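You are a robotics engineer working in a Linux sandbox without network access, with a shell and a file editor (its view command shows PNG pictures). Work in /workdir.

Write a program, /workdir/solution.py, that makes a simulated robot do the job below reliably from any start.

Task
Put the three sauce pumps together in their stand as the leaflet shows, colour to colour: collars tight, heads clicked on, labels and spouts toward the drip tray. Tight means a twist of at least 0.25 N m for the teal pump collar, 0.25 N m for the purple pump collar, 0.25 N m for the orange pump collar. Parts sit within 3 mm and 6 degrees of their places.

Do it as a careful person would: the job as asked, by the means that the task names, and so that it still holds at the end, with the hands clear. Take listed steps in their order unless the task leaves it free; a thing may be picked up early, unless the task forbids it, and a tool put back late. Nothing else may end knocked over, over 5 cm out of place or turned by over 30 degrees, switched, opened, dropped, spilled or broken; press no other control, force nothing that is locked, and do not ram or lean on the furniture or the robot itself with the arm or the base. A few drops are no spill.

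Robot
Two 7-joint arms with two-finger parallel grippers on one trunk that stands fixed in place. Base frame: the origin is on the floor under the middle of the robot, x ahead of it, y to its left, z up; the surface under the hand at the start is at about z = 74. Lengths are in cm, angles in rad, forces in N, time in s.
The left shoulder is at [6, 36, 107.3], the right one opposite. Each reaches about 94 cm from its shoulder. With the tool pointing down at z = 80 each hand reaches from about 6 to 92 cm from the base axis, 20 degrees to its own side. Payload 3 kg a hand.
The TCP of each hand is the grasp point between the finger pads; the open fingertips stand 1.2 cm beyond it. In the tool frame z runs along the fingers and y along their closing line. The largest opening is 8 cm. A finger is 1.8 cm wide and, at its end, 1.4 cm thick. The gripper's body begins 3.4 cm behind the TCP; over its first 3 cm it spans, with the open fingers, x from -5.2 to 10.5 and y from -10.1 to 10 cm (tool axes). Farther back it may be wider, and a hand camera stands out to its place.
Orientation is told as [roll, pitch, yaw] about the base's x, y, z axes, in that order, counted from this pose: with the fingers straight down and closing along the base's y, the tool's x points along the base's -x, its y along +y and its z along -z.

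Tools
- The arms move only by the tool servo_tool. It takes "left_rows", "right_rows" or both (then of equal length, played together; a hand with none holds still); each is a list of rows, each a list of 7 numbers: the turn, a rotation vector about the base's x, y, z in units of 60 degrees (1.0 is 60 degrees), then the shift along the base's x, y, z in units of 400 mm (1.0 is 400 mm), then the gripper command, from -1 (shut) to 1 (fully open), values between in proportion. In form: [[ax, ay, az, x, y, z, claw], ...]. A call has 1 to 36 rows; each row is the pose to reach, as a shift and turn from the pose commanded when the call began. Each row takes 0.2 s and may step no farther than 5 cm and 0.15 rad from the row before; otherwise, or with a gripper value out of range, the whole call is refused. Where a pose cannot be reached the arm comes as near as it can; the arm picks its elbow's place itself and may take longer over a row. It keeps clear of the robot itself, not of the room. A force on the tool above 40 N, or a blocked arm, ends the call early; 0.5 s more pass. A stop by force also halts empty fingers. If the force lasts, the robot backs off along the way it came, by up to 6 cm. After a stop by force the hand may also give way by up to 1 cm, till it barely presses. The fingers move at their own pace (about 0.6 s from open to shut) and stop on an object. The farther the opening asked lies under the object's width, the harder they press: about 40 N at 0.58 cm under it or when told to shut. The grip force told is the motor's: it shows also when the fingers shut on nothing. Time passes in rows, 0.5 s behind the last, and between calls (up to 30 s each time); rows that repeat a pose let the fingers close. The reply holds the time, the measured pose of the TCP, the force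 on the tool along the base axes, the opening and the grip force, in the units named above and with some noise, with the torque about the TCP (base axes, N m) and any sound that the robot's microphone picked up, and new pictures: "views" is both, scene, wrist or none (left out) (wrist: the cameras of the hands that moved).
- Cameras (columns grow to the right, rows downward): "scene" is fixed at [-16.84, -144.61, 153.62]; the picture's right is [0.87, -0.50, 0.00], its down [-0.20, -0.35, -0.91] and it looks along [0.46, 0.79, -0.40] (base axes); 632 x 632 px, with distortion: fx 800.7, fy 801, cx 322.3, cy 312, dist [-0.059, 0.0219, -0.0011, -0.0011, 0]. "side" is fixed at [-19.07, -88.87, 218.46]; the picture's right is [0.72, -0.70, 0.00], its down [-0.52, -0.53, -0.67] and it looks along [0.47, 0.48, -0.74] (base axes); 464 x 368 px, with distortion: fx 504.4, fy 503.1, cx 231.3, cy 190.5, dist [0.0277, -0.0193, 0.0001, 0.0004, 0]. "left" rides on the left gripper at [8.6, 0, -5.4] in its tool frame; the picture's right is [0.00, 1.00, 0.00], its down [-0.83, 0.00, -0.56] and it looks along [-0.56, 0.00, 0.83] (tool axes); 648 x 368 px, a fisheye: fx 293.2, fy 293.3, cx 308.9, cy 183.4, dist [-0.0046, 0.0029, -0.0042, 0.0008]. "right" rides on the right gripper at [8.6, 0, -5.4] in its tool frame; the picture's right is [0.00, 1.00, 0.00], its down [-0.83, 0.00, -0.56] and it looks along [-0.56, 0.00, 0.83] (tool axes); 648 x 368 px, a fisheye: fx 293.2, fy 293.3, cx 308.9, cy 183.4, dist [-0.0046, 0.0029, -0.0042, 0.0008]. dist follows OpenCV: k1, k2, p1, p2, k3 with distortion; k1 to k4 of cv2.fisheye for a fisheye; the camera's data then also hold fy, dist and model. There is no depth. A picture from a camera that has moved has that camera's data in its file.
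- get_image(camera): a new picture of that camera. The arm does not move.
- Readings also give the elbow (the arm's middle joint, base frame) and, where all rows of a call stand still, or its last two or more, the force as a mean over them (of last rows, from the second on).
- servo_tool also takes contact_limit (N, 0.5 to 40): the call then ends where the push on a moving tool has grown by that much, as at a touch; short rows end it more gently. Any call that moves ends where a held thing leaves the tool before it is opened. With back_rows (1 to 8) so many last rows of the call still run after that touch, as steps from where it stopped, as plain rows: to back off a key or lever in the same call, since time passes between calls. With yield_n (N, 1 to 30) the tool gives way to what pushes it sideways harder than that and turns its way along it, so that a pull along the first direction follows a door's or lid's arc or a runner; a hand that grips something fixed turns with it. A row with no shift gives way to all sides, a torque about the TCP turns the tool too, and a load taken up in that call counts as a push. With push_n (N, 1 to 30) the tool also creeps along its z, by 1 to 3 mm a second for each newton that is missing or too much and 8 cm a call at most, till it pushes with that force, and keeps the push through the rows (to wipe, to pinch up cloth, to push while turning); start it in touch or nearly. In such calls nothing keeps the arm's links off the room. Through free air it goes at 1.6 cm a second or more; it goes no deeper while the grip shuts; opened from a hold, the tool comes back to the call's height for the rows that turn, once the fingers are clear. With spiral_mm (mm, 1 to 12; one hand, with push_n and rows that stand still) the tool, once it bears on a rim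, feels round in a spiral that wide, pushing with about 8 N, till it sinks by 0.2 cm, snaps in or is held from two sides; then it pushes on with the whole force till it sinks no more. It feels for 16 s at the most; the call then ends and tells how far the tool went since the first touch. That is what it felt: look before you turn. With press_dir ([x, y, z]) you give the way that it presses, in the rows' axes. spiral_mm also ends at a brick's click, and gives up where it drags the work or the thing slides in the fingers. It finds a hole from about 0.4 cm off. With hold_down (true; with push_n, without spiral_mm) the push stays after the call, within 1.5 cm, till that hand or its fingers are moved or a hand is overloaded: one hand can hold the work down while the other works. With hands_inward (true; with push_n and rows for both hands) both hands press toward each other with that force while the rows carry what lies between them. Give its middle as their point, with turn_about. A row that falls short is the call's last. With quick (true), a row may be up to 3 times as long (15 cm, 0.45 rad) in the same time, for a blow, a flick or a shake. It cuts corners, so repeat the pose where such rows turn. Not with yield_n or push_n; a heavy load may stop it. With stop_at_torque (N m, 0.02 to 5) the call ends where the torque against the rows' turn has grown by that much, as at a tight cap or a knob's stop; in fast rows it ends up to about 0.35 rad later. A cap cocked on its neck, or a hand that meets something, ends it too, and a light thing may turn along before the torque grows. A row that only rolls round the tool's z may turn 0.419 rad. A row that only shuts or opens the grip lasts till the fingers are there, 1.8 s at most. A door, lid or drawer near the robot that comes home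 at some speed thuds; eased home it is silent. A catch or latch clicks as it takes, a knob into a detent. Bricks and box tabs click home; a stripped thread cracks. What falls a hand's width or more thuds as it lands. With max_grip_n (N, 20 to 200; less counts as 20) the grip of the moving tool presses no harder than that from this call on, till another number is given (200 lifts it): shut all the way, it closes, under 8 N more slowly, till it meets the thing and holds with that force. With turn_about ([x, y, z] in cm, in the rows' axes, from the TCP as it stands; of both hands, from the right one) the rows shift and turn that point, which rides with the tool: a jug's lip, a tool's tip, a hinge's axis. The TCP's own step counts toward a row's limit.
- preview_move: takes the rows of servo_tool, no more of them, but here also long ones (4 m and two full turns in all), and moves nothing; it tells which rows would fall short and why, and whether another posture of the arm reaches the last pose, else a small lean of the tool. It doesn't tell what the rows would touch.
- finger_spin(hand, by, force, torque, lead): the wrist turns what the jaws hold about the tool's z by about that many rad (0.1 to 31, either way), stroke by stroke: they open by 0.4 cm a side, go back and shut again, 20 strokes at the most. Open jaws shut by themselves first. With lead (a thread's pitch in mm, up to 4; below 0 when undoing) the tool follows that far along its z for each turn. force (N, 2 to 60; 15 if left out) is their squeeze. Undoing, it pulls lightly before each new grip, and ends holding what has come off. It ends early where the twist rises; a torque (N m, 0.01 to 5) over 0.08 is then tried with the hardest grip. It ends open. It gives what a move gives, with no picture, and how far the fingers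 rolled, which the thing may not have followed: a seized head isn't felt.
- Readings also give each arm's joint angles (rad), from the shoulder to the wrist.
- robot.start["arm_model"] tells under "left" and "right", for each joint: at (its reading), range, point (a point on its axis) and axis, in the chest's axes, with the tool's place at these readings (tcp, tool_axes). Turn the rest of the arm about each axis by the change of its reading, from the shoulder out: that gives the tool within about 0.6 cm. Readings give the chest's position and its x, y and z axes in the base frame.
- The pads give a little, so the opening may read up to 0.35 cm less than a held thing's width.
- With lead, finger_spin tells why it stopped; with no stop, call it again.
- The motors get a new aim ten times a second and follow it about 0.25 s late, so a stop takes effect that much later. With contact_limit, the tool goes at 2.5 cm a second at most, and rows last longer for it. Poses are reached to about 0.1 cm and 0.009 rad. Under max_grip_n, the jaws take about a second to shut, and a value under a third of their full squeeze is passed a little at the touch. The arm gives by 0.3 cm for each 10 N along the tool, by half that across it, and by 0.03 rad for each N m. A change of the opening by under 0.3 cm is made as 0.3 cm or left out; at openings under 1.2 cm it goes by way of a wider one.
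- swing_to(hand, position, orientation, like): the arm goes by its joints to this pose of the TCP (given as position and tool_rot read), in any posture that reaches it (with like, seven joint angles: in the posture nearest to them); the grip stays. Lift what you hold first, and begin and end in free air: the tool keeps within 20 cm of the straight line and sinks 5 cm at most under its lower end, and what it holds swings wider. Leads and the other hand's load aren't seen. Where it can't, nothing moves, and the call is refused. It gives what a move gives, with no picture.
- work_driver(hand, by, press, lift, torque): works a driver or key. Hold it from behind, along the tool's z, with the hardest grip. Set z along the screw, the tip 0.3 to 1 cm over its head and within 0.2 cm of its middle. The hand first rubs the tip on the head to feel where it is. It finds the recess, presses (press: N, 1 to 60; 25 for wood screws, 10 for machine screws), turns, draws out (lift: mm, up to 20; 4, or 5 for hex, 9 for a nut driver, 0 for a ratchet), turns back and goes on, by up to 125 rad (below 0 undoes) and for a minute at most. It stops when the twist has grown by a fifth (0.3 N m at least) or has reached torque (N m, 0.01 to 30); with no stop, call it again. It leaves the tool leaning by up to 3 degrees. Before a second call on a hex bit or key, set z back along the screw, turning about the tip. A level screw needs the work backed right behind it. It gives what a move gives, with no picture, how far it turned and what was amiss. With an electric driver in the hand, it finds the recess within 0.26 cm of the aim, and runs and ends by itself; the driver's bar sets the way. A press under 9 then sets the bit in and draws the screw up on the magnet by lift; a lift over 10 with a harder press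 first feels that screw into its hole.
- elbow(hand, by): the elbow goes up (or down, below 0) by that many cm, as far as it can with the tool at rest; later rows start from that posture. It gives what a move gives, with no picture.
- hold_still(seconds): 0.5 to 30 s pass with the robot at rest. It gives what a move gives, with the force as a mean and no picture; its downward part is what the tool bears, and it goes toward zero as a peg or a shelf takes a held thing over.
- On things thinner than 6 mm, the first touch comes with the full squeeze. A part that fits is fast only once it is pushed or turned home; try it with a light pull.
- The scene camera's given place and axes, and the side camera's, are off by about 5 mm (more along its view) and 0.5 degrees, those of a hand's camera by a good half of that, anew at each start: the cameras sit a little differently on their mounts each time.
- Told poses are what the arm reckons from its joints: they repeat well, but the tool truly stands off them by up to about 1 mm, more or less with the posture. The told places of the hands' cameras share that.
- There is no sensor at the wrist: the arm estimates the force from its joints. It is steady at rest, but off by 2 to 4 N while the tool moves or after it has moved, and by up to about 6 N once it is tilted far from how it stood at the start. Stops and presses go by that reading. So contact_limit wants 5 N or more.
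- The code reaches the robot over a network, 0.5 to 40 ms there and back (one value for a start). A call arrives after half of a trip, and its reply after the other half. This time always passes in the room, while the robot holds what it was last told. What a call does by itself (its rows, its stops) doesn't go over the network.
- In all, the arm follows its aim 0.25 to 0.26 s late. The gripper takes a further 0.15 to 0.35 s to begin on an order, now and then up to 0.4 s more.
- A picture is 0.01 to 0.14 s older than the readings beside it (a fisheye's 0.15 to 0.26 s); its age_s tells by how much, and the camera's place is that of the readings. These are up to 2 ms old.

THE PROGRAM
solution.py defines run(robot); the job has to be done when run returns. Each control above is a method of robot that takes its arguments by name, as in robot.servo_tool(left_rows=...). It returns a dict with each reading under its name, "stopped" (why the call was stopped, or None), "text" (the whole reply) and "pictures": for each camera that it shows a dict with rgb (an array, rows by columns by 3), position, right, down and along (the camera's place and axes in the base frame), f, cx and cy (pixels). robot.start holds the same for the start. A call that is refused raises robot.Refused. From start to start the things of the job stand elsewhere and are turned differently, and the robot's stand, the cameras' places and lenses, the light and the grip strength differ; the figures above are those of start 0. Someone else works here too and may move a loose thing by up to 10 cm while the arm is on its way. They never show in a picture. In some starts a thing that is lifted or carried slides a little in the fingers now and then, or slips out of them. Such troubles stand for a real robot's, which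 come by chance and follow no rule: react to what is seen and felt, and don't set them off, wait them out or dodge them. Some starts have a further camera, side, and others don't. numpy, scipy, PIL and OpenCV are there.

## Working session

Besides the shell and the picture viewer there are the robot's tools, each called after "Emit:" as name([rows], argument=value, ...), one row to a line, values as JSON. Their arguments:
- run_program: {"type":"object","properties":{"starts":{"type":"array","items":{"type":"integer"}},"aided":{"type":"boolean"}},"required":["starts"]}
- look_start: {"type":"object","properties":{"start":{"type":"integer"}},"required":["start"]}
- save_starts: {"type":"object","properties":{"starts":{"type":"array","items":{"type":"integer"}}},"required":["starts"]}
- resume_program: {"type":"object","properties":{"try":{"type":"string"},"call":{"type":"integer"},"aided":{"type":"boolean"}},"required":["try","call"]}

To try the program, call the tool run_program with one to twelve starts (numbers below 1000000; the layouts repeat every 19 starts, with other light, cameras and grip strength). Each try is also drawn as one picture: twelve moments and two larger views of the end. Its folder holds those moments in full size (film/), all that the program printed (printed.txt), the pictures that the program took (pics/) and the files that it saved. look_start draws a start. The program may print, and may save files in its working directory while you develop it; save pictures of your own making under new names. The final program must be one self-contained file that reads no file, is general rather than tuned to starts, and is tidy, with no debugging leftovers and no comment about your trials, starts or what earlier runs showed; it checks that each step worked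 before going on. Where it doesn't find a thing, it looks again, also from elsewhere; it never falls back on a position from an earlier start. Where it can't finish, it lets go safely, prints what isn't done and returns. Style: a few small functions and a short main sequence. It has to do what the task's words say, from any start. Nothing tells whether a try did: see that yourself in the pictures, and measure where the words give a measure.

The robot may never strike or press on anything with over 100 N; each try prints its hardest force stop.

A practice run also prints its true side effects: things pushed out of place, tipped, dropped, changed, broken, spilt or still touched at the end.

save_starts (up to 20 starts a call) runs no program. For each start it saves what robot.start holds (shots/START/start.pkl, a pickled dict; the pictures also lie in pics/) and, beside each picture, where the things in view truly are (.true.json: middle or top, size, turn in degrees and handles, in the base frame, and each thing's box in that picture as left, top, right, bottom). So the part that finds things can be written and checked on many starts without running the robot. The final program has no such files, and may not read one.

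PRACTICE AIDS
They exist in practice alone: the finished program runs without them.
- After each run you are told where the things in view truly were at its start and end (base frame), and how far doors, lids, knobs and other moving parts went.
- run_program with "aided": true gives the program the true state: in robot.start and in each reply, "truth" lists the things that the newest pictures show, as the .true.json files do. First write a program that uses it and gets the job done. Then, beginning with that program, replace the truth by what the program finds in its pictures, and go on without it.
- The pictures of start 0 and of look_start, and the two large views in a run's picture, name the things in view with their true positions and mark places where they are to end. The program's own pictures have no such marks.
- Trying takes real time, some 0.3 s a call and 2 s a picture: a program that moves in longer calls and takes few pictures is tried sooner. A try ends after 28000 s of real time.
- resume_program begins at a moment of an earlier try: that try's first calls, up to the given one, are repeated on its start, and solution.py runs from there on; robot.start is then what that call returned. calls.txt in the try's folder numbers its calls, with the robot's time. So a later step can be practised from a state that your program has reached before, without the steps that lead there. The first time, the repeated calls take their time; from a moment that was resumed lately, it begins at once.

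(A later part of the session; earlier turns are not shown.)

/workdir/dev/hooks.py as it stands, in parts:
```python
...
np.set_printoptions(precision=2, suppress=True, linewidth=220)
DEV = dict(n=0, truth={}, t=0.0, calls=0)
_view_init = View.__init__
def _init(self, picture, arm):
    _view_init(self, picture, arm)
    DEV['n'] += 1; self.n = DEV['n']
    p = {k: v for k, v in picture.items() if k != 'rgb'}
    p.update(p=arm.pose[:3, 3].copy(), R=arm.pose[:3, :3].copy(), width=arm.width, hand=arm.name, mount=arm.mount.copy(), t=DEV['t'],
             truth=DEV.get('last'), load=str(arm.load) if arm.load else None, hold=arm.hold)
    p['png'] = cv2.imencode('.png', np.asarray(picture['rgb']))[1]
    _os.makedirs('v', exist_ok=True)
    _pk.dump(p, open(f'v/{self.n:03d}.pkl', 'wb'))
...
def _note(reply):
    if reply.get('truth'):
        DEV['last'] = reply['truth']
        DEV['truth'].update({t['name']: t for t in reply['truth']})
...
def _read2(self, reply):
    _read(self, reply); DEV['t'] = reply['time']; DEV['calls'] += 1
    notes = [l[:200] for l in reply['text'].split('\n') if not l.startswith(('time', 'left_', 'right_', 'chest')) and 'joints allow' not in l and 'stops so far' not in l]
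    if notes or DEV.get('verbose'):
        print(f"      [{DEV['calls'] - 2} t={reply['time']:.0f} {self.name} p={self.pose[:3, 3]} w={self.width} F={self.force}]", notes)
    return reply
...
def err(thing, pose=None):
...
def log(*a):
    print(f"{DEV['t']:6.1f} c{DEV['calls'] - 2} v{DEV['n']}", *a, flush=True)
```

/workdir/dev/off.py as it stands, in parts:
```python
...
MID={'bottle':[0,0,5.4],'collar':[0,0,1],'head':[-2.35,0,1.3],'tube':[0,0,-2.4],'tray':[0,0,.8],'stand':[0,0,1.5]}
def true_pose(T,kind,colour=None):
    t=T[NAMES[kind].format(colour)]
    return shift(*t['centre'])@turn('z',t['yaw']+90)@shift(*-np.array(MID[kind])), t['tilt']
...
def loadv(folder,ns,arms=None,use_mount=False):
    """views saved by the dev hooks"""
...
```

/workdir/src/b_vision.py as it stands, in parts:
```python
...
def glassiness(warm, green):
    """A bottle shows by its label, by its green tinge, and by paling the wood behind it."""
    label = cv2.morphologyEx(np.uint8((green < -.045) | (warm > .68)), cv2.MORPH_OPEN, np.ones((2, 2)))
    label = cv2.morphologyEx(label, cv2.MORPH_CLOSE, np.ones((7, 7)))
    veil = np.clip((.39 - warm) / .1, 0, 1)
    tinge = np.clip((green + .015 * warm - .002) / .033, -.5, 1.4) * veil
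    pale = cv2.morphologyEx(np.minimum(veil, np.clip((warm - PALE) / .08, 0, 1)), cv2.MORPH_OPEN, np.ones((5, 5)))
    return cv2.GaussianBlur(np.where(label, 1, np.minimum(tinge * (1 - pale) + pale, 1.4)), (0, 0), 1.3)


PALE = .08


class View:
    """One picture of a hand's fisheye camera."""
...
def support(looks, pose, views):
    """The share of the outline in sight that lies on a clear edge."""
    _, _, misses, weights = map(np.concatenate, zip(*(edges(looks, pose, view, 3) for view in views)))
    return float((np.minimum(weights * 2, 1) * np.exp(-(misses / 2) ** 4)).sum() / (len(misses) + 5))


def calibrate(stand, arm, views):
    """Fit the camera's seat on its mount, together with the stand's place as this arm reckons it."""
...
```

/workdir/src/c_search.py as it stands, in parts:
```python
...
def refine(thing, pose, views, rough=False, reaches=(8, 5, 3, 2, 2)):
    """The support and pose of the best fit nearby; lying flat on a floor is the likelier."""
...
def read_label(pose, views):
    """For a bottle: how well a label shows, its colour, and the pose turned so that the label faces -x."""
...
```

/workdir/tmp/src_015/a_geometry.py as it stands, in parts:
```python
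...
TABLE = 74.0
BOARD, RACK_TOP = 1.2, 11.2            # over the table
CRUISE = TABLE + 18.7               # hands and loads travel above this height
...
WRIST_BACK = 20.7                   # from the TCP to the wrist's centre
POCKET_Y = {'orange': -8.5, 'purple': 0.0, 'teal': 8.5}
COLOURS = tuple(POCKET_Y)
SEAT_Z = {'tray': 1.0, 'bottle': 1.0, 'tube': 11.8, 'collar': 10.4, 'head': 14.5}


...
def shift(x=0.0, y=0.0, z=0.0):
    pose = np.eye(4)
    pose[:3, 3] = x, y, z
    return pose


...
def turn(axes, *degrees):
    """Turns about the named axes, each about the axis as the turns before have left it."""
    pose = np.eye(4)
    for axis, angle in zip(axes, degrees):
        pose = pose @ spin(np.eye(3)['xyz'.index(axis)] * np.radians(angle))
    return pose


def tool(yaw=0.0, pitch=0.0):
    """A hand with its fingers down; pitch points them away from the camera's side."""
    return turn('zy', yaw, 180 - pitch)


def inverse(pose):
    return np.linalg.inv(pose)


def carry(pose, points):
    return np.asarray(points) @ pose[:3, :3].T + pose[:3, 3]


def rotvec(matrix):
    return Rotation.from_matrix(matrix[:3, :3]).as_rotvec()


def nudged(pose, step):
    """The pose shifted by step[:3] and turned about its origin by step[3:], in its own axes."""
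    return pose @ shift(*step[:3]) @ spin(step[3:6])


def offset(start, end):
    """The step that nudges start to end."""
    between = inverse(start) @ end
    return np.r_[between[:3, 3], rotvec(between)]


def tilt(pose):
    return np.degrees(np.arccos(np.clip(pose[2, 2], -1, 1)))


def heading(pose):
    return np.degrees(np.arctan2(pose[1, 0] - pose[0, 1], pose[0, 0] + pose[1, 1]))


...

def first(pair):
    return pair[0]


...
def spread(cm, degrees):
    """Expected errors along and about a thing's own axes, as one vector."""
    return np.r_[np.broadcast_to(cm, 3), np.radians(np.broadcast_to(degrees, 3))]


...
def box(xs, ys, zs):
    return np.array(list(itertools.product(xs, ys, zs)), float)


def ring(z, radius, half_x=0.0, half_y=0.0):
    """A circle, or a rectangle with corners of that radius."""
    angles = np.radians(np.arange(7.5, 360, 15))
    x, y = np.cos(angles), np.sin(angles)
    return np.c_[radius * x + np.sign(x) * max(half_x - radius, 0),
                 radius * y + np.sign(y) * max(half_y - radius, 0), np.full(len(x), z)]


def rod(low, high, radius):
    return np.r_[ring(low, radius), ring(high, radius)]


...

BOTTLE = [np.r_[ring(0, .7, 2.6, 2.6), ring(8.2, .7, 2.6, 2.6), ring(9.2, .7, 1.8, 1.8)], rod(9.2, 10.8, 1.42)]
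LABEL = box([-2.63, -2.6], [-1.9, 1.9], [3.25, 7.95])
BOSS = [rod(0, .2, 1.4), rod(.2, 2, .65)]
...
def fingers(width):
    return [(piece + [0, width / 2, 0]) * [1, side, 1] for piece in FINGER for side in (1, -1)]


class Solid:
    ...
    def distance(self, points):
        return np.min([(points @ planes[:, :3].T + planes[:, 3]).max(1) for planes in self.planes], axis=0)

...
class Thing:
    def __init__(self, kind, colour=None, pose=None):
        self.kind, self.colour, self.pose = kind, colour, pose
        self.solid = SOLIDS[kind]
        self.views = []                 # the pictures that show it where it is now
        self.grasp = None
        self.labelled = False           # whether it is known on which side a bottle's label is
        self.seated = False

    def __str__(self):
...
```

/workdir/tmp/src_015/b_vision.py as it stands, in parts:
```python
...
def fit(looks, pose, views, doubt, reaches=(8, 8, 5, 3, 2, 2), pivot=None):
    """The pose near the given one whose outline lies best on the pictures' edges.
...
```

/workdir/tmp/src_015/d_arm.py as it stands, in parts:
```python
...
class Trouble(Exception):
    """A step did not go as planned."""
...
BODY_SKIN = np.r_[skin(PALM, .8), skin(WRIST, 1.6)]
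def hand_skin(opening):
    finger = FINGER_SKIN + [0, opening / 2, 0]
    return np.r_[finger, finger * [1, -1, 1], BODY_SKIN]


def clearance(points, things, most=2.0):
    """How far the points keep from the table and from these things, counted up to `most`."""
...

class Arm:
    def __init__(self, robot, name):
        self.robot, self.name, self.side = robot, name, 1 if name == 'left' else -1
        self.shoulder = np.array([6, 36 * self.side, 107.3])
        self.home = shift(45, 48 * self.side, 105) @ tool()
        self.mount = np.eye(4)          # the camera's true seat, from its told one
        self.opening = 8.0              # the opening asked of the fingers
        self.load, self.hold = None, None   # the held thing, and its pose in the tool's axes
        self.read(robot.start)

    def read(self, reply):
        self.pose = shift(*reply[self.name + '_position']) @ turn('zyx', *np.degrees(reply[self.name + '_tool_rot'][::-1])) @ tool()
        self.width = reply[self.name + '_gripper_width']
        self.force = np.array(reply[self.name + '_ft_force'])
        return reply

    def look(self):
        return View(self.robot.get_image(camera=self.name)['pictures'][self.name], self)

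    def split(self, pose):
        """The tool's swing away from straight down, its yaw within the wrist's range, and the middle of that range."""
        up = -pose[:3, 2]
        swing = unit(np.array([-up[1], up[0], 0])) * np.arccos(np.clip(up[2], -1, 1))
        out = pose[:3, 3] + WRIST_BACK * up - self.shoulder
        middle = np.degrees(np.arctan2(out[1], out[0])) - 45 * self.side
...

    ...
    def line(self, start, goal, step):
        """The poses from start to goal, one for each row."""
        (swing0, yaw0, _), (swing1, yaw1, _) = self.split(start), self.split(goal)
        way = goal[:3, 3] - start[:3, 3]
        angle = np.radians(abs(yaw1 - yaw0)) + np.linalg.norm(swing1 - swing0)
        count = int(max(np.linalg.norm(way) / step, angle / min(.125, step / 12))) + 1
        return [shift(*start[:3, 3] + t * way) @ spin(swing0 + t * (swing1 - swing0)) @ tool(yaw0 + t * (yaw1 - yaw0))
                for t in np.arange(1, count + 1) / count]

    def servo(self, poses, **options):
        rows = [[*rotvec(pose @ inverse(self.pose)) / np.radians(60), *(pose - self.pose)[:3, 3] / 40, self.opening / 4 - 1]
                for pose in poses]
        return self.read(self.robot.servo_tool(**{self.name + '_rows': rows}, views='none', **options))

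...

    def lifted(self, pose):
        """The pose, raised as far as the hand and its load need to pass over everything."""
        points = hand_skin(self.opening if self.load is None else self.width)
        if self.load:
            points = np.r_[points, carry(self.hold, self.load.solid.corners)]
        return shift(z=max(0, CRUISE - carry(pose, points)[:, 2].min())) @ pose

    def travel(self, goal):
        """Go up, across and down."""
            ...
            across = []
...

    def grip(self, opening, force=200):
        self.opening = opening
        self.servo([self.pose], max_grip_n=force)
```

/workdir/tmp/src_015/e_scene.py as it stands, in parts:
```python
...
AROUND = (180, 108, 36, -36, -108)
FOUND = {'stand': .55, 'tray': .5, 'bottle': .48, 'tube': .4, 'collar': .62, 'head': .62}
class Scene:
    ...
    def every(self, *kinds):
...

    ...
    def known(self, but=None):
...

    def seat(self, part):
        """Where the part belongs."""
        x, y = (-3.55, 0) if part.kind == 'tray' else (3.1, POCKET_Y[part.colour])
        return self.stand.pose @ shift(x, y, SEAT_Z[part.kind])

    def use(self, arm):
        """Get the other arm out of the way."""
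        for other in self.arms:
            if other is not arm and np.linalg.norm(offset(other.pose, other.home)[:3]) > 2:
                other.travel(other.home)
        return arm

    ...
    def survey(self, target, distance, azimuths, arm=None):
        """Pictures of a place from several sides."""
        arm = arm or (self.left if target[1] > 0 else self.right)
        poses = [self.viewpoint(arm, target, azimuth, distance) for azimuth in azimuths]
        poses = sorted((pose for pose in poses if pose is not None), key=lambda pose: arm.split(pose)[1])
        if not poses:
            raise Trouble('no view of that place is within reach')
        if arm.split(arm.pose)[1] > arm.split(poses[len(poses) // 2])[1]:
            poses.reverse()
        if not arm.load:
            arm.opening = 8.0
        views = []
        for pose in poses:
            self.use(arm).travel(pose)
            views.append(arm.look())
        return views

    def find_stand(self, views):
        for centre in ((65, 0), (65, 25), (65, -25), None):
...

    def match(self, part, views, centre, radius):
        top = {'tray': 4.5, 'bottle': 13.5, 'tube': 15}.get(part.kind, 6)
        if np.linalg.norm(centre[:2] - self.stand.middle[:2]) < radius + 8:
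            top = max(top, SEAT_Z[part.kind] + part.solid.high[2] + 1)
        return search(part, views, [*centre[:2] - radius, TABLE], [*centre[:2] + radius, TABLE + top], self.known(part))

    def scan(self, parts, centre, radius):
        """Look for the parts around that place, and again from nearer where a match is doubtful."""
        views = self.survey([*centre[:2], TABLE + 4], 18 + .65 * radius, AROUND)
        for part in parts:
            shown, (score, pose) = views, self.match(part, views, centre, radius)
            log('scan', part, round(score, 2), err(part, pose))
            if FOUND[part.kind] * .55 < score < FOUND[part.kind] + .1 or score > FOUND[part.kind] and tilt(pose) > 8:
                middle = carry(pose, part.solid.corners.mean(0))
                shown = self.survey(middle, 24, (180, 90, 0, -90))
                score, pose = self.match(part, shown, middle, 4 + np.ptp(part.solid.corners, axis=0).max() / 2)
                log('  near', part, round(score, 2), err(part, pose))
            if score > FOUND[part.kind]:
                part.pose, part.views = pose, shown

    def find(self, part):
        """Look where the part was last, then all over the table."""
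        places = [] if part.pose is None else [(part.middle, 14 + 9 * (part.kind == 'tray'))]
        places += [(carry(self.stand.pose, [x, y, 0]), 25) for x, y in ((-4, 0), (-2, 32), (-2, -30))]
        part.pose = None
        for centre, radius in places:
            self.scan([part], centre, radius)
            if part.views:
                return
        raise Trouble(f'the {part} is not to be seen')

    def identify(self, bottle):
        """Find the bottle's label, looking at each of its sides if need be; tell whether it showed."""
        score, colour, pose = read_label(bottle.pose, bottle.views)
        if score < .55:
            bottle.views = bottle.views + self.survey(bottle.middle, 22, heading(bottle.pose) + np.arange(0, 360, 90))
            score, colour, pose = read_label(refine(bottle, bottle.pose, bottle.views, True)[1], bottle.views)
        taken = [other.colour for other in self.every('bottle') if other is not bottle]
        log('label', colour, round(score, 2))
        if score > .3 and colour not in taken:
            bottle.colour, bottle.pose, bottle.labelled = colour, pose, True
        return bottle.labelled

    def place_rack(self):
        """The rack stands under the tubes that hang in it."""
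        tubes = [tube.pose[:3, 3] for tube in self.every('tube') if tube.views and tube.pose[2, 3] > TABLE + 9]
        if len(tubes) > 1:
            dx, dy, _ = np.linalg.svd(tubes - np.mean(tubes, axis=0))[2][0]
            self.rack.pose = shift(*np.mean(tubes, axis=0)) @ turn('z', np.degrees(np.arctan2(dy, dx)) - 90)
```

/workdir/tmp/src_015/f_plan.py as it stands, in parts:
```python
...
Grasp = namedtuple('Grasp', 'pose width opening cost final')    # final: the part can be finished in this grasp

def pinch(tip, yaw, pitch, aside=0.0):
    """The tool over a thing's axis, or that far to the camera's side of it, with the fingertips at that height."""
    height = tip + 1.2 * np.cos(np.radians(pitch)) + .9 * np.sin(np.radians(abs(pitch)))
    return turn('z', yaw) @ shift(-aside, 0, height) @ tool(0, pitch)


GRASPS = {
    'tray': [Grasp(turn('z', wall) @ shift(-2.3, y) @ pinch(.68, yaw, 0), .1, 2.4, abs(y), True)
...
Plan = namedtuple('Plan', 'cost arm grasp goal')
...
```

```bash
cd /workdir && export OMP_NUM_THREADS=1 OPENBLAS_NUM_THREADS=1 && python - <<'E'
p='src/a_geometry.py'; s=open(p).read()
s=s.replace("BOTTLE = [np.r_[ring(0, .7, 2.6, 2.6), ring(8.2, .7, 2.6, 2.6), ring(9.2, .7, 1.8, 1.8)], rod(9.2, 10.8, 1.42)]","BOTTLE = [np.r_[ring(0, .6, 2.3, 2.3), ring(.4, .6, 2.56, 2.56), ring(8.6, .6, 2.56, 2.56), ring(9.2, .6, 2, 2)],\n          rod(9.2, 10.8, 1.46)]")
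s=s.replace("LABEL = box([-2.63, -2.6], [-1.9, 1.9], [3.25, 7.95])","LABEL = box([-2.6, -2.58], [-1.87, 1.87], [3.52, 8.0])")
open(p,'w').write(s)
E
cat > dev/t7.py <<'E'
exec(open('/workdir/dev/off.py').read())
V,arms=loadv('runs/015_start43',range(30,101),use_mount=False)
for v in V:
    if not v.p['load']: continue
    v.arm.mount=v.p['mount']
    *c,k=v.p['load'].split(); th=Thing(k,c[0] if c else None); at=v.tool; hold=v.p['hold']
    for looks in ([th.looks()] if k!='bottle' else [th.looks(),th.looks()[1:],th.looks()[:1]]):
        pose=fit(looks,at@hold,[v],spread([.3,.1,.3],[1,4,1]),pivot=at)
        tp,tl=true_pose(v.T,k,th.colour)
        foot=[0,0,-8.8] if k=='tube' else [0,0,0]
        print(v.n,th,len(looks),round(support(looks,pose,[v]),2),offset(np.eye(4),inverse(at)@pose@inverse(hold))*[1,1,1,57,57,57],'foot moves',carry(pose,foot)-carry(at@hold,foot),'err',carry(pose,MID[k])-carry(tp,MID[k]),'was',carry(at@hold,MID[k])-carry(tp,MID[k]),tl)
E
python dev/t7.py
```

```text
31 tray 2 0.64 [ 0.   -0.08 -0.15  0.65 -0.2   0.07] foot moves [-0.1  -0.01  0.12] err [0.03 0.09 0.15] was [0.12 0.1  0.03] 0
35 teal bottle 2 0.81 [-0.14  0.01  0.18 -0.05  0.18  0.03] foot moves [ 0.12  0.02 -0.18] err [ 0.18 -0.08 -0.15] was [ 0.05 -0.09  0.03] 0
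35 teal bottle 1 0.81 [-0.07 -0.01 -0.03 -0.21 -2.85 -0.12] foot moves [0.46 0.02 0.04] err [ 0.24 -0.09  0.06] was [ 0.05 -0.09  0.03] 0
35 teal bottle 1 0.77 [-0.08  0.02  0.24  0.04 -0.66  0.15] foot moves [ 0.17  0.01 -0.24] err [ 0.16 -0.08 -0.21] was [ 0.05 -0.09  0.03] 0
48 purple bottle 2 0.91 [-0.1   0.01  0.18 -0.17  0.69 -0.16] foot moves [ 0.01  0.03 -0.18] err [ 0.13 -0.09 -0.08] was [ 0.05 -0.1   0.1 ] 1
48 purple bottle 1 0.94 [-0.11  0.    0.18 -0.13  0.53 -0.06] foot moves [ 0.04  0.02 -0.18] err [ 0.14 -0.09 -0.09] was [ 0.05 -0.1   0.1 ] 1
48 purple bottle 1 0.84 [-0.07  0.01  0.16 -0.15  0.51 -0.05] foot moves [-0.    0.03 -0.16] err [ 0.1  -0.09 -0.06] was [ 0.05 -0.1   0.1 ] 1
61 orange bottle 2 0.84 [ 0.02 -0.02  0.04 -0.11 -0.08 -0.29] foot moves [ 0.   -0.01 -0.04] err [ 0.05 -0.04 -0.01] was [ 0.06 -0.02  0.03] 0
61 orange bottle 1 0.93 [ 0.05 -0.01  0.01  0.08 -0.29 -0.26] foot moves [-0.01 -0.03 -0.01] err [ 0.03 -0.04  0.02] was [ 0.06 -0.02  0.03] 0
61 orange bottle 1 0.73 [ 0.01 -0.04  0.1  -0.42 -0.35 -0.14] foot moves [ 0.06  0.01 -0.1 ] err [ 0.08 -0.05 -0.07] was [ 0.06 -0.02  0.03] 0
65 orange tube 1 0.61 [-0.04  0.06  0.02 -0.07 -0.74 -0.  ] foot moves [ 0.07  0.17 -0.02] err [ 0.03  0.24 -0.02] was [ 0.01  0.13 -0.  ] 0
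69 purple tube 1 0.62 [ 0.    0.04  0.06 -0.06 -0.81  0.01] foot moves [ 0.06  0.14 -0.06] err [ 0.09  0.27 -0.05] was [0.09 0.19 0.  ] 0
73 teal tube 1 0.66 [-0.06  0.02  0.02 -0.01 -1.28 -0.  ] foot moves [ 0.2   0.23 -0.  ] err [0.15 0.25 0.03] was [0.05 0.13 0.03] 0
77 orange collar 1 0.56 [-0.03  0.07 -0.05 -0.35 -0.03 -0.06] foot moves [-0.04  0.08  0.05] err [ 0.03  0.13 -0.04] was [ 0.06  0.06 -0.09] 2
88 purple collar 1 0.83 [-0.14  0.05 -0.05 -0.06 -0.93 -0.01] foot moves [0.04 0.16 0.1 ] err [-0.05  0.15 -0.01] was [-0.07  0.01 -0.11] 0
92 purple collar 1 0.81 [-0.04  0.03 -0.02 -0.16  0.56 -0.03] foot moves [-0.02  0.04  0.02] err [-0.08  0.09  0.04] was [-0.07  0.04  0.02] 0
96 teal collar 1 0.78 [-0.1   0.04 -0.04 -0.05  0.66 -0.02] foot moves [0.02 0.08 0.04] err [-0.07  0.09 -0.  ] was [-0.1   0.   -0.04] 0
100 orange head 1 0.83 [-0.09 -0.02  0.15 -0.25 -2.04  0.66] foot moves [-0.17  0.05 -0.15] err [-0.12  0.09 -0.21] was [-0.    0.01 -0.15] 3
```

```bash
cd /workdir && export OMP_NUM_THREADS=1 OPENBLAS_NUM_THREADS=1 && python - <<'E'
def edit(p,*pairs):
    s=open(p).read()
    for a,b in pairs:
        assert a in s,(p,a)
        s=s.replace(a,b)
    open(p,'w').write(s)
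def between(p,a,b,new):
    s=open(p).read(); i=s.index(a); j=s.index(b,i) if b else len(s)
    open(p,'w').write(s[:i]+new+s[j:])
edit('src/b_vision.py',("PALE = .08\n\n\n",""),("(warm - PALE)","(warm - .09)"))
edit('src/a_geometry.py',("        self.grasp = None\n",""),
 ("        self.seated = False\n","        self.fastened = False           # whether a collar has come tight, or a head has clicked on\n        self.seated = False\n"),
 ("def first(pair):",'''def backed(pose, way):
    """Where a hand is that far before the pose: it comes straight down, and the last 3 cm along its fingers."""
    return shift(z=max(way - 3, 0)) @ pose @ shift(z=-min(way, 3))


def first(pair):'''))
edit('src/d_arm.py',
 ("        self.load, self.hold = None, None   # the held thing, and its pose in the tool's axes\n","        self.load = None\n"),
 ("class Arm:",'''class Load:
    """A part in a hand."""

    def __init__(self, part, grasp, hold, width):
        self.part, self.grasp, self.width = part, grasp, width
        self.hold = hold                # its pose in the tool's axes
        self.origin = part.pose         # where it was taken from


class Arm:'''),
 ("carry(self.hold, self.load.solid.corners)","carry(self.load.hold, self.load.part.solid.corners)"),
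 ("        self.opening = opening\n        self.servo","        self.opening = min(opening, 8.0)\n        self.servo"))
between('src/d_arm.py',"    def servo(self","    def lifted",'''    def call(self, control, **arguments):
        """Use one of the robot's controls, and see that the load is still there afterwards."""
        try:
            reply = self.read(getattr(self.robot, control)(**arguments))
        except self.robot.Refused as refusal:
            raise Trouble(f'{self.name} arm: {refusal}') from None
        if self.load and self.width < self.load.width / 2:
            lost, self.load = self.load, None
            lost.part.pose = self.pose @ lost.hold
            raise Trouble(f'the {lost.part} slipped out of the fingers')
        return reply

    def servo(self, poses, **options):
        rows = [[*rotvec(pose @ inverse(self.pose)) / np.radians(60), *(pose - self.pose)[:3, 3] / 40, self.opening / 4 - 1]
                for pose in poses]
        return self.call('servo_tool', **{self.name + '_rows': rows}, views='none', **options)

    def follow(self, poses, **options):
        """Go through the poses in as many calls as it takes; tell what stopped the arm, if anything did."""
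        while poses:
            turns = [np.linalg.norm(rotvec(pose @ inverse(self.pose))) > 2.8 for pose in poses[:36]]
            count = turns.index(True) if any(turns) else len(turns)
            stopped = self.servo(poses[:count], **options)['stopped']
            if stopped:
                return stopped
            miss = offset(self.pose, poses[count - 1])
            if not options and (np.linalg.norm(miss[:3]) > .3 or np.linalg.norm(miss[3:]) > .02):
                self.servo(self.line(self.pose, poses[count - 1], 2) + [poses[count - 1]] * 2)
                miss = offset(self.pose, poses[count - 1])
                if np.linalg.norm(miss[:3]) > .5 or np.linalg.norm(miss[3:]) > .035:
                    return 'the arm fell short'
            poses = poses[count:]

    def move(self, *goals, step=4.0):
        """Go through free air by straight lines, and come to rest."""
        poses = [self.pose]
        for goal in goals:
            poses += self.line(poses[-1], goal, step)
        stopped = self.follow(poses[1:] + poses[-1:] * 2)
        if stopped:
            raise Trouble(f'{self.name} arm: {stopped}')

    def feel(self, goal, limit, beyond=0.0, step=.3):
        """Go straight to the goal, or that far below it, till something pushes back; tell the height left."""
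        stopped = self.follow(self.line(self.pose, shift(z=-beyond) @ goal, step), contact_limit=limit)
        log('   feel', round(self.pose[2, 3] - goal[2, 3], 2), self.force, (stopped or '')[:60])
        return self.pose[2, 3] - goal[2, 3]

''')
edit('src/d_arm.py',("angle / min(.125, step / 12)","angle / min(.12, step / 12)"))

between('src/e_scene.py',"    def seat(self","    def use(",'''    def seat(self, part, stand=None):
        """Where the part belongs."""
        x, y = (-3.55, 0) if part.kind == 'tray' else (3.1, POCKET_Y[part.colour])
        return (self.stand.pose if stand is None else stand) @ shift(x, y, SEAT_Z[part.kind])

    def at_seat(self, part, above=.3, aside=.4, lean=4.5, askew=4.0):
        """Whether the part is seen to be where it belongs, within these bounds in cm and degrees."""
        if not part.views or part.kind == 'bottle' and not part.labelled:
            return False
        miss, period = inverse(self.seat(part)) @ part.pose, SYMMETRY[part.kind]
        twist = abs((heading(miss) + period / 2) % period - period / 2) if period > 90 else 0
        return np.hypot(*miss[:2, 3]) < aside and -.4 < miss[2, 3] < above and tilt(miss) < lean and twist <= askew

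    def perched(self, part):
        """Whether a collar or head is on its pump, so that it needs no more than fastening."""
        return part.kind in REST and self.at_seat(part, REST[part.kind] + .45, .5, 9, 180)

''')
between('src/e_scene.py',"    def scan(self","    def place_rack",'''    def scan(self, parts, centre, radius):
        """Look for the parts around that place, and again from nearer where a match is doubtful."""
        views = self.survey([*centre[:2], TABLE + 4], 18 + .65 * radius, AROUND)
        for part in parts:
            shown, (score, pose) = views, self.match(part, views, centre, radius)
            log('scan', part, round(score, 2), err(part, pose))
            if FOUND[part.kind] * .6 < score and (score < FOUND[part.kind] + .1 or tilt(pose) > 3):
                middle = carry(pose, part.solid.corners.mean(0))
                shown = self.survey(middle, 24, (180, 90, 0, -90))
                score, pose = self.match(part, shown, middle, 4 + (part.solid.high - part.solid.low).max() / 2)
                log('  near', part, round(score, 2), err(part, pose))
            if score > FOUND[part.kind]:
                part.pose, part.views = pose, shown

    def inspect(self, part, views):
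        """Refit a part near its last pose; tell whether the pictures show it there."""
        score, pose = refine(part, part.pose, views)
        log('inspect', part, round(score, 2), err(part, pose))
        part.pose, part.views = (pose, views) if score > FOUND[part.kind] else (part.pose, [])
        return bool(part.views)

    def find(self, part):
        """Look where the part was last, then around that place, then all over the table."""
        places = [(carry(self.stand.pose, [x, y, 0]), 26) for x, y in ((-6, 0), (-2, 32), (-2, -30), (-25, 20), (-25, -20))]
        if part.pose is not None:
            if np.linalg.norm((part.pose - self.stand.pose)[:2, 3]) < 11 and part.pose[2, 3] < TABLE + SEAT_Z[part.kind] + 2:
                if self.inspect(part, self.survey(part.middle, 22, (180, 110, -110))):
                    return
            last = part.middle
            places = [(last, 14 + 9 * (part.kind == 'tray'))] + sorted(places, key=lambda p: np.linalg.norm(p[0] - last))
        part.pose, part.labelled = None, False
        for centre, radius in places:
            self.scan([part], centre, radius)
            if part.views:
                return
        raise Trouble(f'the {part} is not to be seen')

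    def identify(self, bottle):
        """Find the bottle's label, looking at each of its sides if need be."""
        score, colour, pose = read_label(bottle.pose, bottle.views)
        if score < .55:
            bottle.views = bottle.views + self.survey(bottle.middle, 22, heading(bottle.pose) + np.arange(0, 360, 90))
            score, colour, pose = read_label(refine(bottle, bottle.pose, bottle.views, True)[1], bottle.views)
        log('label', colour, round(score, 2))
        namesakes = [other for other in self.every('bottle') if other is not bottle and other.colour == colour]
        if score > .3 and not any(other.seated for other in namesakes):
            for other in namesakes:
                other.colour, other.pose, other.views, other.labelled = bottle.colour, None, [], False
            bottle.colour, bottle.pose, bottle.labelled = colour, pose, True

''')
edit('src/e_scene.py',("""            self.rack.pose = shift(*np.mean(tubes, axis=0)) @ turn('z', np.degrees(np.arctan2(dy, dx)) - 90)
""","""            self.rack.pose = shift(*np.mean(tubes, axis=0)) @ turn('z', np.degrees(np.arctan2(dy, dx)) - 90)

    def explore(self, start):
        \"\"\"Find the stand, and with each hand's camera the parts on its side of the stand.\"\"\"
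        self.find_stand([View(start['pictures'][arm.name], arm) for arm in self.arms])
        self.leaflet.pose = self.stand.pose
        self.calibrate(self.right)
        self.scan(self.every('collar', 'head', 'tube'), carry(self.stand.pose, [0, -30, 0]), 22)
        self.place_rack()
        self.calibrate(self.left)
        self.scan(self.every('bottle', 'tray'), carry(self.stand.pose, [-2, 32, 0]), 26)
        for bottle in self.every('bottle'):
            if bottle.views:
                self.identify(bottle)
"""),("        return views\n\n    def match","\n    def match"))
edit('src/a_geometry.py',("SEAT_Z = {'tray': 1.0, 'bottle': 1.0, 'tube': 11.8, 'collar': 10.4, 'head': 14.5}\n",
"""SEAT_Z = {'tray': 1.0, 'bottle': 1.0, 'tube': 11.8, 'collar': 10.4, 'head': 14.5}     # in the leaflet's order
ENTRY = {'tray': 1.7, 'bottle': 2.0, 'tube': 8.8, 'collar': 5.4, 'head': 1.3}         # above the seat, where it first meets it
REST = {'collar': .7, 'head': .87}                                                    # above the seat, till it is fastened
SYMMETRY = {'tray': 180, 'bottle': 360, 'tube': 15, 'collar': 15, 'head': 360}        # degrees
"""))
between('src/f_plan.py',"Grasp = ","def pinch","Grasp = namedtuple('Grasp', 'pose width opening cost')\nPlan = namedtuple('Plan', 'cost arm grasp goal')\n\n\n")
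between('src/f_plan.py',"GRASPS = {",None,'''FASTENING = {   # square on, as turning and pressing want it
    'collar': [Grasp(pinch(1.2, yaw, 0), 3.9, 5.2, 0) for yaw in range(0, 360, 15)],
    'head': [Grasp(pinch(1.2, yaw, 0), 2.55, 4.0, 0) for yaw in (0, 180)]}
GRASPS = {
    'tray': [Grasp(turn('z', wall) @ shift(-2.3, y) @ pinch(.68, yaw, 0), .3, 2.4, abs(y))
             for wall in (0, 180) for y in (0, 2, -2, 4, -4) for yaw in (90, -90)],
    'bottle': [Grasp(shift(z=7.9) @ tool(yaw, pitch), 5.2, 6.6, abs(pitch) / 40 + (yaw != 0) * .3)
               for yaw in range(0, 360, 90) for pitch in (0, 10, -10, 20, -20, 30, -30, 45, -45, 55, -55, 65, -65)],
    'tube': [Grasp(pinch(.45, yaw, pitch), 1.3, 3.0, abs(pitch) / 30)
             for yaw in range(0, 360, 15) for pitch in (0, 10, 20, 30, 45, -45, 60)],
    'collar': FASTENING['collar'] + [
        Grasp(pinch(.8, yaw, pitch, aside), 3.9, 5.2, .7 + abs(pitch) / 30 + aside) for yaw in range(0, 360, 15)
        for pitch, aside in ((12, 0), (12, .4), (20, 0), (20, .4), (28, 0), (28, .4), (-15, 0), (-30, 0), (-45, 0), (45, 0))],
    'head': [Grasp(pinch(1.2 if pitch == 0 else 1, back + side * yaw, pitch, aside * (1 if back else -1)), 2.55, 4.0,
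                   abs(pitch) / 20 + yaw / 60 + 3 * aside)
             for back in (0, 180) for yaw, aside in ((0, 0), (15, 0), (30, 0), (45, .25), (62, .75)) for side in (1, -1)
             for pitch in (0, 12, 22, -15, -30)]}


def effort(arm, part, place, grasp, obstacles):
    """How awkward it is for the hand to get at the part in that place, and away; infinite where it can't."""
    pose = place @ grasp.pose
    spare = min(arm.spare(pose), arm.spare(shift(z=max(CRUISE + 6 - pose[2, 3], 6)) @ pose))
    if spare < 0:
        return np.inf
    hand = hand_skin(grasp.opening)
    points = np.concatenate([carry(backed(pose, way), hand) for way in (0, 1.5, 3, 5.5, 9)])
    if clearance(points, [Thing(part.kind, pose=place)], .05) < 0 and part.kind != 'tray':
        return np.inf
    if pose[2, 2] > -.99:
        points = np.concatenate([points] + [carry(shift(z=z) @ pose, hand) for z in (2.5, 5, 9)])
    room = clearance(points, [thing for thing in obstacles if np.hypot(*(thing.middle - pose[:3, 3])[:2]) < 45])
    room = min(room, carry(pose, BODY_SKIN)[:, 2].min() - TABLE - BOARD)
    if room < .1:
        return np.inf
    swing, yaw, middle = arm.split(pose)
    return .6 / room + 4 / (spare + 1) + ((yaw - middle - 25 * arm.side) / 130) ** 2 + 2 * swing @ swing


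def plan(scene, part, goals, grasps):
    """The easiest way to take the part where it lies and to set it down at one of the goals, or None."""
    plans, obstacles = [], scene.known(part)
    for arm in scene.arms:
        efforts = {}
        for grasp in grasps:
            taking = grasp.cost + effort(arm, part, part.pose, grasp, obstacles)
            for goal in goals if taking < np.inf else ():
                key = ((goal @ grasp.pose).round(2) + 0).tobytes()
                if key not in efforts:
                    efforts[key] = effort(arm, part, goal, grasp, obstacles)
                plans.append(Plan(taking + efforts[key], arm, grasp, goal))
    return min((option for option in plans if option.cost < np.inf), key=first, default=None)


def plan_seating(scene, part):
    return plan(scene, part, [scene.seat(part) @ turn('z', yaw) for yaw in range(0, 360, SYMMETRY[part.kind])], GRASPS[part.kind])


def plan_fastening(scene, part):
    return plan(scene, part, [part.pose if part.kind == 'collar' else scene.seat(part)], FASTENING[part.kind])


def plan_staging(scene, part):
    """Stand the part on the bare table in front of the stand, where both hands can get at it."""
    if part.kind == 'tube':
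        return None
    spots = [scene.stand.pose @ shift(x, y) for x in (-19, -23) for y in (0, -4, 4, -9, 9)]
    around = rod(2.5, 2.6, 5)
    spot = max(spots, key=lambda spot: min(7, *(thing.solid.distance(carry(inverse(thing.pose) @ spot, around)).min()
                                                for thing in scene.known(part))))
    headings = (0, 180) if part.kind == 'tray' else range(0, 360, 30)
    return plan(scene, part, [spot @ turn('z', yaw) for yaw in headings], GRASPS[part.kind])


def hemmed_in(scene, part):
    """Whether the hands could hardly get at a loose collar or head once the bottles stand in the stand."""
    later = [Thing(kind, colour, scene.seat(Thing(kind, colour))) for kind in ('bottle', 'tube') for colour in COLOURS]
    obstacles = later + [thing for thing in scene.known(part) if thing.kind not in ('bottle', 'tube')]
    return min(grasp.cost + effort(arm, part, part.pose, grasp, obstacles) for arm in scene.arms for grasp in GRASPS[part.kind]) > 4
''')
E
cat > src/g_steps.py <<'E'


# ---------------------------------------------------------------- handling

def confirm(part, view):
    """Refit a loose part with one more picture, which has to show it where it was."""
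    looks, pivot = part.looks(), shift(*part.middle)
    fresh = fit(looks, part.pose, [view], spread([1, 1, .02], [.1, .1, 10]), pivot=pivot)
    scores = [support(looks, pose, [view]) for pose in (part.pose, fresh)]
    moved = np.linalg.norm(carry(fresh @ inverse(part.pose), part.middle) - part.middle)
    log('   confirm', np.round(scores, 2), round(moved, 2))
    if max(scores) < FOUND[part.kind] * .65 or moved > .6 and scores[1] > scores[0] + .15:
        part.views = []
        raise Trouble(f'the {part} is not where it was')
    part.views = part.views[-7:] + [view]
    part.pose = refine(part, part.pose, part.views, reaches=(5, 3, 2, 2))[1]
    log('   refit', err(part))


def take(scene, arm, part, grasp):
    """Close in on the part, looking twice on the way, and grip it."""
    scene.use(arm).opening = grasp.opening
    tips = carry(backed(part.pose @ grasp.pose, 3), np.concatenate(fingers(grasp.opening)))[:, 2].min()
    over = 3 + max(0, carry(part.pose, part.solid.corners)[:, 2].max() + 1.6 - tips)
    for way in (over + 7, over):
        arm.travel(backed(part.pose @ grasp.pose, way))
        confirm(part, arm.look())
    goal, part.views = part.pose @ grasp.pose, []
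    arm.move(backed(goal, over))
    for aim in [goal] if goal[2, 2] < -.99 else [backed(goal, 3), goal]:
        if arm.feel(aim, 8, step=.45) > .35:
            raise Trouble(f'the fingers met something over the {part}')
    arm.grip(0, 20 if part.kind == 'tube' else 45)
    log('   grip', arm.width, arm.force)
    if not max(grasp.width - .5, .08) < arm.width < grasp.width + .35:
        raise Trouble(f'the fingers missed the {part}')
    unsquared = offset(np.eye(4), inverse(arm.pose) @ part.pose @ grasp.pose) * [1, 0, 1, 0, 1, 0]
    arm.load = Load(part, grasp, nudged(np.eye(4), unsquared) @ inverse(grasp.pose), arm.width)


def sight_load(arm, view):
    """Measure how the part sits in the hand, where it may have slid or swung."""
    load, looks = arm.load, arm.load.part.looks()
    slides = [shift(z=z) @ turn('y', pitch) for z in (0, .5, 1.1) for pitch in (0, 8, -8, 18, -18)] + [shift(.6), shift(-.6)]
    found = []
    for index, slide in enumerate(slides):
        pose = fit(looks, arm.pose @ slide @ load.hold, [view], spread([.3, .1, .3], [1, 4, 1]), pivot=arm.pose)
        found.append((support(looks, pose, [view]) - .08 * (index > 0), inverse(arm.pose) @ pose))
    score, hold = max(found, key=first)
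    moved = np.linalg.norm(carry(hold, load.part.solid.corners) - carry(load.hold, load.part.solid.corners), axis=1).max()
    log('   in hand', round(found[0][0], 2), round(score, 2), round(moved, 2), offset(np.eye(4), hold @ inverse(load.hold)) * [1, 1, 1, 57, 57, 57], 'was', err(load.part, arm.pose @ load.hold), 'now', err(load.part, arm.pose @ hold))
    if score > FOUND[load.part.kind] * .6:
        load.hold = hold if moved > .4 else nudged(load.hold, offset(load.hold, hold) / 2)


def sight_seat(scene, part, view):
    """Where the part has to go, as this picture shows it."""
    stand = fit(scene.stand.looks(), scene.stand.pose, [view], spread([.15, .15, .02], [.03, .03, .2]), (5, 3, 2, 2))
    log('   stand', round(support(scene.stand.looks(), stand, [view]), 2), err(scene.stand, stand))
    stand = shift(*stand[:2, 3], TABLE) @ turn('z', heading(stand))
    seat = scene.seat(part, stand)
    if part.kind in REST:
        under = scene.part('tube' if part.kind == 'collar' else 'collar', part.colour)
        pose = fit(under.looks(), scene.seat(under, stand), [view], spread([.15, .15, .03], .1), (5, 3, 2, 2))
        log('   under', round(support(under.looks(), pose, [view]), 2), err(under, pose))
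        seat[:2, 3] = pose[:2, 3]
    return seat


def withdraw(arm):
    """Open the fingers a little, and draw the hand away."""
    load, arm.load = arm.load, None
    if load:
        load.part.pose = arm.pose @ load.hold
    arm.grip(max(load.grasp.opening if load else arm.opening, min(arm.width + 1.3, 6.6), 2.4))
    arm.move(backed(arm.pose, 3), arm.lifted(backed(arm.pose, 6)), step=2.5)


def let_go(arm):
    """Leave the part, and see where it has come to rest."""
    part = arm.load.part
    withdraw(arm)
    view = arm.look()
    pose = fit(part.looks(), part.pose, [view], spread([.2, .2, .1], [1.5, 1.5, 6]))
    score = support(part.looks(), pose, [view])
    log('   let go', round(score, 2), offset(part.pose, pose) * [1, 1, 1, 57, 57, 57], err(part, pose))
    if score > FOUND[part.kind] * .8:
        part.pose, part.views = pose, [view]


def put_down(arm, place):
    load = arm.load
    height = 3 + (ENTRY['tube'] if load.part.kind == 'tube' else 0)
    arm.travel(shift(z=height) @ place @ inverse(load.hold))
    sight_load(arm, arm.look())
    arm.move(shift(z=height - 1.5) @ place @ inverse(load.hold))
    arm.feel(place @ inverse(load.hold), 7, 1.0)
    let_go(arm)


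def insert(scene, arm, twist):
    """Bring the held part over its seat and lower it in, feeling round for the hole if it meets a rim."""
    load, part = arm.load, arm.load.part
    entry, rest = ENTRY[part.kind], REST.get(part.kind, 0)
    for _ in range(3):
        arm.travel(shift(z=entry + 1.6) @ scene.seat(part) @ twist @ inverse(load.hold))
        view = arm.look()
        sight_load(arm, view)
        goal = shift(z=rest) @ sight_seat(scene, part, view) @ twist @ inverse(load.hold)
        arm.move(shift(z=entry + .7 - rest) @ goal)
        gap = arm.feel(goal, 7, .7)
        if gap > .25:
            arm.servo([arm.pose] * 2, push_n=9, spiral_mm=4, press_dir=[0, 0, -1])
            gap = arm.feel(shift(z=goal[2, 3] - arm.pose[2, 3]) @ arm.pose, 7, .4)
        if gap <= .25:
            return
        arm.move(shift(z=entry + 1.6 - rest - gap) @ arm.pose, step=1.5)
    raise Trouble(f'the {part} does not go in')


def tighten(scene, arm):
    """Screw the held collar down till it takes more than the twist asked for; back it off if it binds too high up."""
    load, arm.load = arm.load, None
    for _ in range(3):
        stopped = arm.call('finger_spin', hand=arm.name, by=20, force=20, torque=TWIST, lead=3.0)['stopped'] or ''
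        gap = (arm.pose @ load.hold - scene.seat(load.part))[2, 3]
        log('   spin', stopped, arm.pose[:3, 3], round(gap, 2))
        if 'torque asked for' in stopped:
            load.part.fastened = True
            break
    arm.load = Load(load.part, load.grasp, inverse(arm.pose) @ scene.seat(load.part), 0)


def click(arm):
    """Press the held head down till it is heard to snap on."""
    for force in (20, 30):
        reply = arm.servo([arm.pose] * 14, push_n=force, press_dir=[0, 0, -1])
        log('   click', arm.pose[:3, 3], arm.force, reply['stopped'])
        if 'heard' in reply['text']:
            arm.load.part.fastened = True
            break
    arm.servo([arm.pose] * 2)
    log('   after', arm.pose[:3, 3], arm.force)
    if arm.force[2] > 6:
        arm.servo([shift(z=.055 * arm.force[2]) @ arm.pose] * 3)
        log('   eased', arm.pose[:3, 3], arm.force)


def seat(scene, part, way):
    """Take the part to its seat, unless it is on it already, and fasten it if the grasp allows."""
    log('seat', part, way.arm.name, round(way.cost, 1), way.arm.split(part.pose @ way.grasp.pose)[:2], way.arm.split(way.goal @ way.grasp.pose)[:2])
    arm, perched = way.arm, scene.perched(part)
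    take(scene, arm, part, way.grasp)
    if not perched:
        insert(scene, arm, inverse(scene.seat(part)) @ way.goal)
    elif part.kind == 'head':
        arm.move(shift(*part.pose[:3, 3]) @ turn('z', heading(way.goal)) @ inverse(arm.load.hold), step=1)
    square = offset(scene.seat(part) @ pinch(1.2 + REST['collar'], heading(inverse(scene.seat(part)) @ arm.pose @ tool()), 0), arm.pose)
    if part.kind == 'collar' and (perched or np.abs(square / spread([.3, .3, .35], 2)).max() < 1):
        tighten(scene, arm)
    if part.kind == 'head':
        click(arm)
    let_go(arm)


def stage(scene, part, way):
    """Stand the part where it is easier to get at."""
    if not way:
        raise Trouble(f'no hand can get at the {part}')
    log('stage', part, way.arm.name, round(way.cost, 1), way.arm.split(part.pose @ way.grasp.pose)[:2], way.goal[:3, 3])
    take(scene, way.arm, part, way.grasp)
    put_down(way.arm, way.goal)


def advance(scene, part):
    """Take the next step with this part."""
    if not part.views:
        return scene.find(part)
    if part.kind == 'bottle' and not part.labelled:
        scene.identify(part)
    if len(part.views) < 3 and not scene.perched(part) and np.hypot(*(part.pose - scene.stand.pose)[:2, 3]) < 11:
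        return scene.find(part)
    if scene.perched(part):
        way = plan_fastening(scene, part)
    else:
        way = plan_seating(scene, part) if part.kind != 'bottle' or part.labelled else None
    detour = plan_staging(scene, part) if not way or way.cost > 5.5 and not scene.perched(part) else None
    if way and not (detour and detour.cost < way.cost - 1.5):
        seat(scene, part, way)
    else:
        stage(scene, part, detour)


def recover(scene):
    """Put back what a hand holds, and draw the hands clear."""
    for arm in scene.arms:
        try:
            if arm.load:
                put_down(arm, arm.load.origin)
        except Trouble as trouble:
            print(trouble)
        try:
            if arm.load or arm.opening == 0 or arm.lifted(arm.pose)[2, 3] > arm.pose[2, 3] + .5:
                withdraw(arm)
        except Trouble as trouble:
            print(trouble)


def attempt(scene, step, *arguments):
    try:
        step(scene, *arguments)
    except Trouble as trouble:
        log('TROUBLE', trouble)
        print(trouble)
        recover(scene)


def deliver(scene, part):
    """Go on with a part till it is seen in its place, and fast."""
    for _ in range(14):
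        part.seated = scene.at_seat(part) and (part.fastened or part.kind not in REST)
        if part.seated:
            log('DONE', part, err(part))
            return
        attempt(scene, advance, part)


def clear_the_way(scene):
    """Collars and heads that the hands could not get at beside standing bottles are put aside first."""
    for part in scene.every('collar', 'head'):
        if part.views and hemmed_in(scene, part):
            attempt(scene, stage, part, plan_staging(scene, part))


def ready(scene, part):
    """Whether the parts that go under this one are in place."""
    below = list(SEAT_Z)[1:list(SEAT_Z).index(part.kind)]
    return all(any(other.seated and other.colour == part.colour for other in scene.every(kind)) for kind in below)


def assemble(scene):
    for kind in SEAT_Z:
        if kind == 'bottle':
            clear_the_way(scene)
        for part in sorted(scene.every(kind), key=lambda part: POCKET_Y.get(part.colour, np.inf)):
            if ready(scene, part):
                deliver(scene, part)


def review(scene):
    """Look the finished stand over, and put right what has not stayed."""
    views = scene.survey(scene.stand.middle + [0, 0, 7], 27, (180, 135, -135))
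    for part in scene.every('tray', 'collar', 'head'):
        if part.seated:
            scene.inspect(part, views)
            deliver(scene, part)


def park(scene):
    for arm in scene.arms:
        arm.travel(arm.home)


def run(robot):
    _note(robot.start)
    scene = Scene(robot)
    attempt(scene, Scene.explore, robot.start)
    if scene.stand.pose is not None:
        assemble(scene)
        attempt(scene, review)
    attempt(scene, park)
    undone = [str(part) for part in scene.parts if not part.seated]
    print('Not done: ' + ', '.join(undone) if undone else 'All three pumps stand assembled.')
E
python - <<'E'
s=open('/workdir/src/a_geometry.py').read()
s=s.replace("POCKET_Y = {","TWIST = 0.45                        # N m, well over what counts as tight\nPOCKET_Y = {")
open('/workdir/src/a_geometry.py','w').write(s)
s=open('/workdir/dev/hooks.py').read()
s=s.replace("load=str(arm.load) if arm.load else None, hold=arm.hold)","load=str(arm.load.part) if arm.load else None, hold=arm.load.hold if arm.load else None)")
s=s.replace("""print(f"      [{DEV['calls'] - 2} t={reply['time']:.0f} {self.name} p={self.pose[:3, 3]} w={self.width} F={self.force}]", notes)""","""log(f"      [{self.name} p={self.pose[:3, 3]} w={self.width} F={self.force}]", notes)""")
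s=s.replace("and 'stops so far' not in l]","and 'stops so far' not in l and 'changed by as much as was asked' not in l]")
s=s.replace("*a, flush=True)","*a, flush=True, file=_LOG)").replace("DEV = dict(","_LOG = open('log.txt', 'w')\nDEV = dict(")
open('/workdir/dev/hooks.py','w').write(s)
E
cat dev/plantest.py; ./build.sh dev/hooks.py
```

```text
import pickle,glob,sys,time
for f in sorted(glob.glob('/workdir/src/[a-g]_*.py')): exec(compile(open(f).read(),f,'exec'))
np.set_printoptions(precision=2,suppress=True,linewidth=220)
NAMES={'bottle':'{} tasting bottle','collar':'{} pump collar','head':'{} pump head','tube':'{} pump tube','tray':'steel drip tray','stand':'pump stand'}
MID={'bottle':[0,0,5.4],'collar':[0,0,1],'head':[-2.35,0,1.3],'tube':[0,0,-2.4],'tray':[0,0,.8],'stand':[0,0,1.5]}
def tp(T,th):
    t=T[NAMES[th.kind].format(th.colour)]
    c=np.array(t['centre']); R=turn('z',t['yaw']+90)
    if t['tilt']>2:
        S=np.array(T['pump stand']['centre']); rel=c-S
        if th.kind=='collar': R=turn('x',-t['tilt'] if rel[1]>-30 else t['tilt'])
        if th.kind=='bottle': R=turn('x',-t['tilt'] if rel[1]>30 else t['tilt'])@turn('z',90)
        if th.kind=='tray': R=R
        if th.kind=='head': R=turn('x',-90)@turn('z',180)
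    return shift(*c)@R@shift(*-np.array(MID[th.kind]))
class R: pass
for s in (eval(sys.argv[1]) if len(sys.argv)>1 else range(19)):
    T=pickle.load(open(f'/workdir/data/truth{s}.pkl','rb')); r=R(); r.start=pickle.load(open(f'/workdir/shots/{s}/start.pkl','rb'))
    sc=Scene(r); t0=time.time()
    for b,c in zip(sc.every('bottle'),COLOURS): b.colour=c
    for th in [sc.stand]+sc.parts: th.pose=tp(T,th); th.views=[1]
    sc.leaflet.pose=sc.stand.pose; sc.place_rack(); out=[]
    def desc(part,w):
        a=w.arm; p0=a.split(part.pose@w.grasp.pose); p1=a.split(w.goal@w.grasp.pose)
        return f"{a.name[0]}{w.cost:.1f}({p0[1]:.0f}/{np.degrees(np.linalg.norm(p0[0])):.0f}>{p1[1]:.0f}/{np.degrees(np.linalg.norm(p1[0])):.0f})"
    def stg(part):
        w=plan_staging(sc,part)
        if not w: out.append(f'{part.kind[:2]}{(part.colour or " ")[0]} NOSTAGE'); return False
        out.append(f'{part.kind[:2]}{(part.colour or " ")[0]} stage '+desc(part,w)); part.pose=w.goal; return True
    for k,part in enumerate(sc.parts):
        if k==1:
            bottles=[Thing('bottle',pose=sc.seat(Thing('bottle',c))) for c in COLOURS]
            for q in sc.every('collar','head'):
                if hemmed_in(sc,q): out.append('early'); stg(q)
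        w=plan_seating(sc,part)
        if not w and stg(part): w=plan_seating(sc,part)
        out.append(f'{part.kind[:2]}{(part.colour or " ")[0]} '+(desc(part,w) if w else 'FAIL')); part.pose=sc.seat(part)
    out=[o for o in out if 'stage' in o or 'FAIL' in o or 'NOS' in o or o=='early' or float(o.split()[-1][1:].split('(')[0])>5]
    print(s,' | '.join(out),f'{time.time()-t0:.0f}s',flush=True)
1292 solution.py
```

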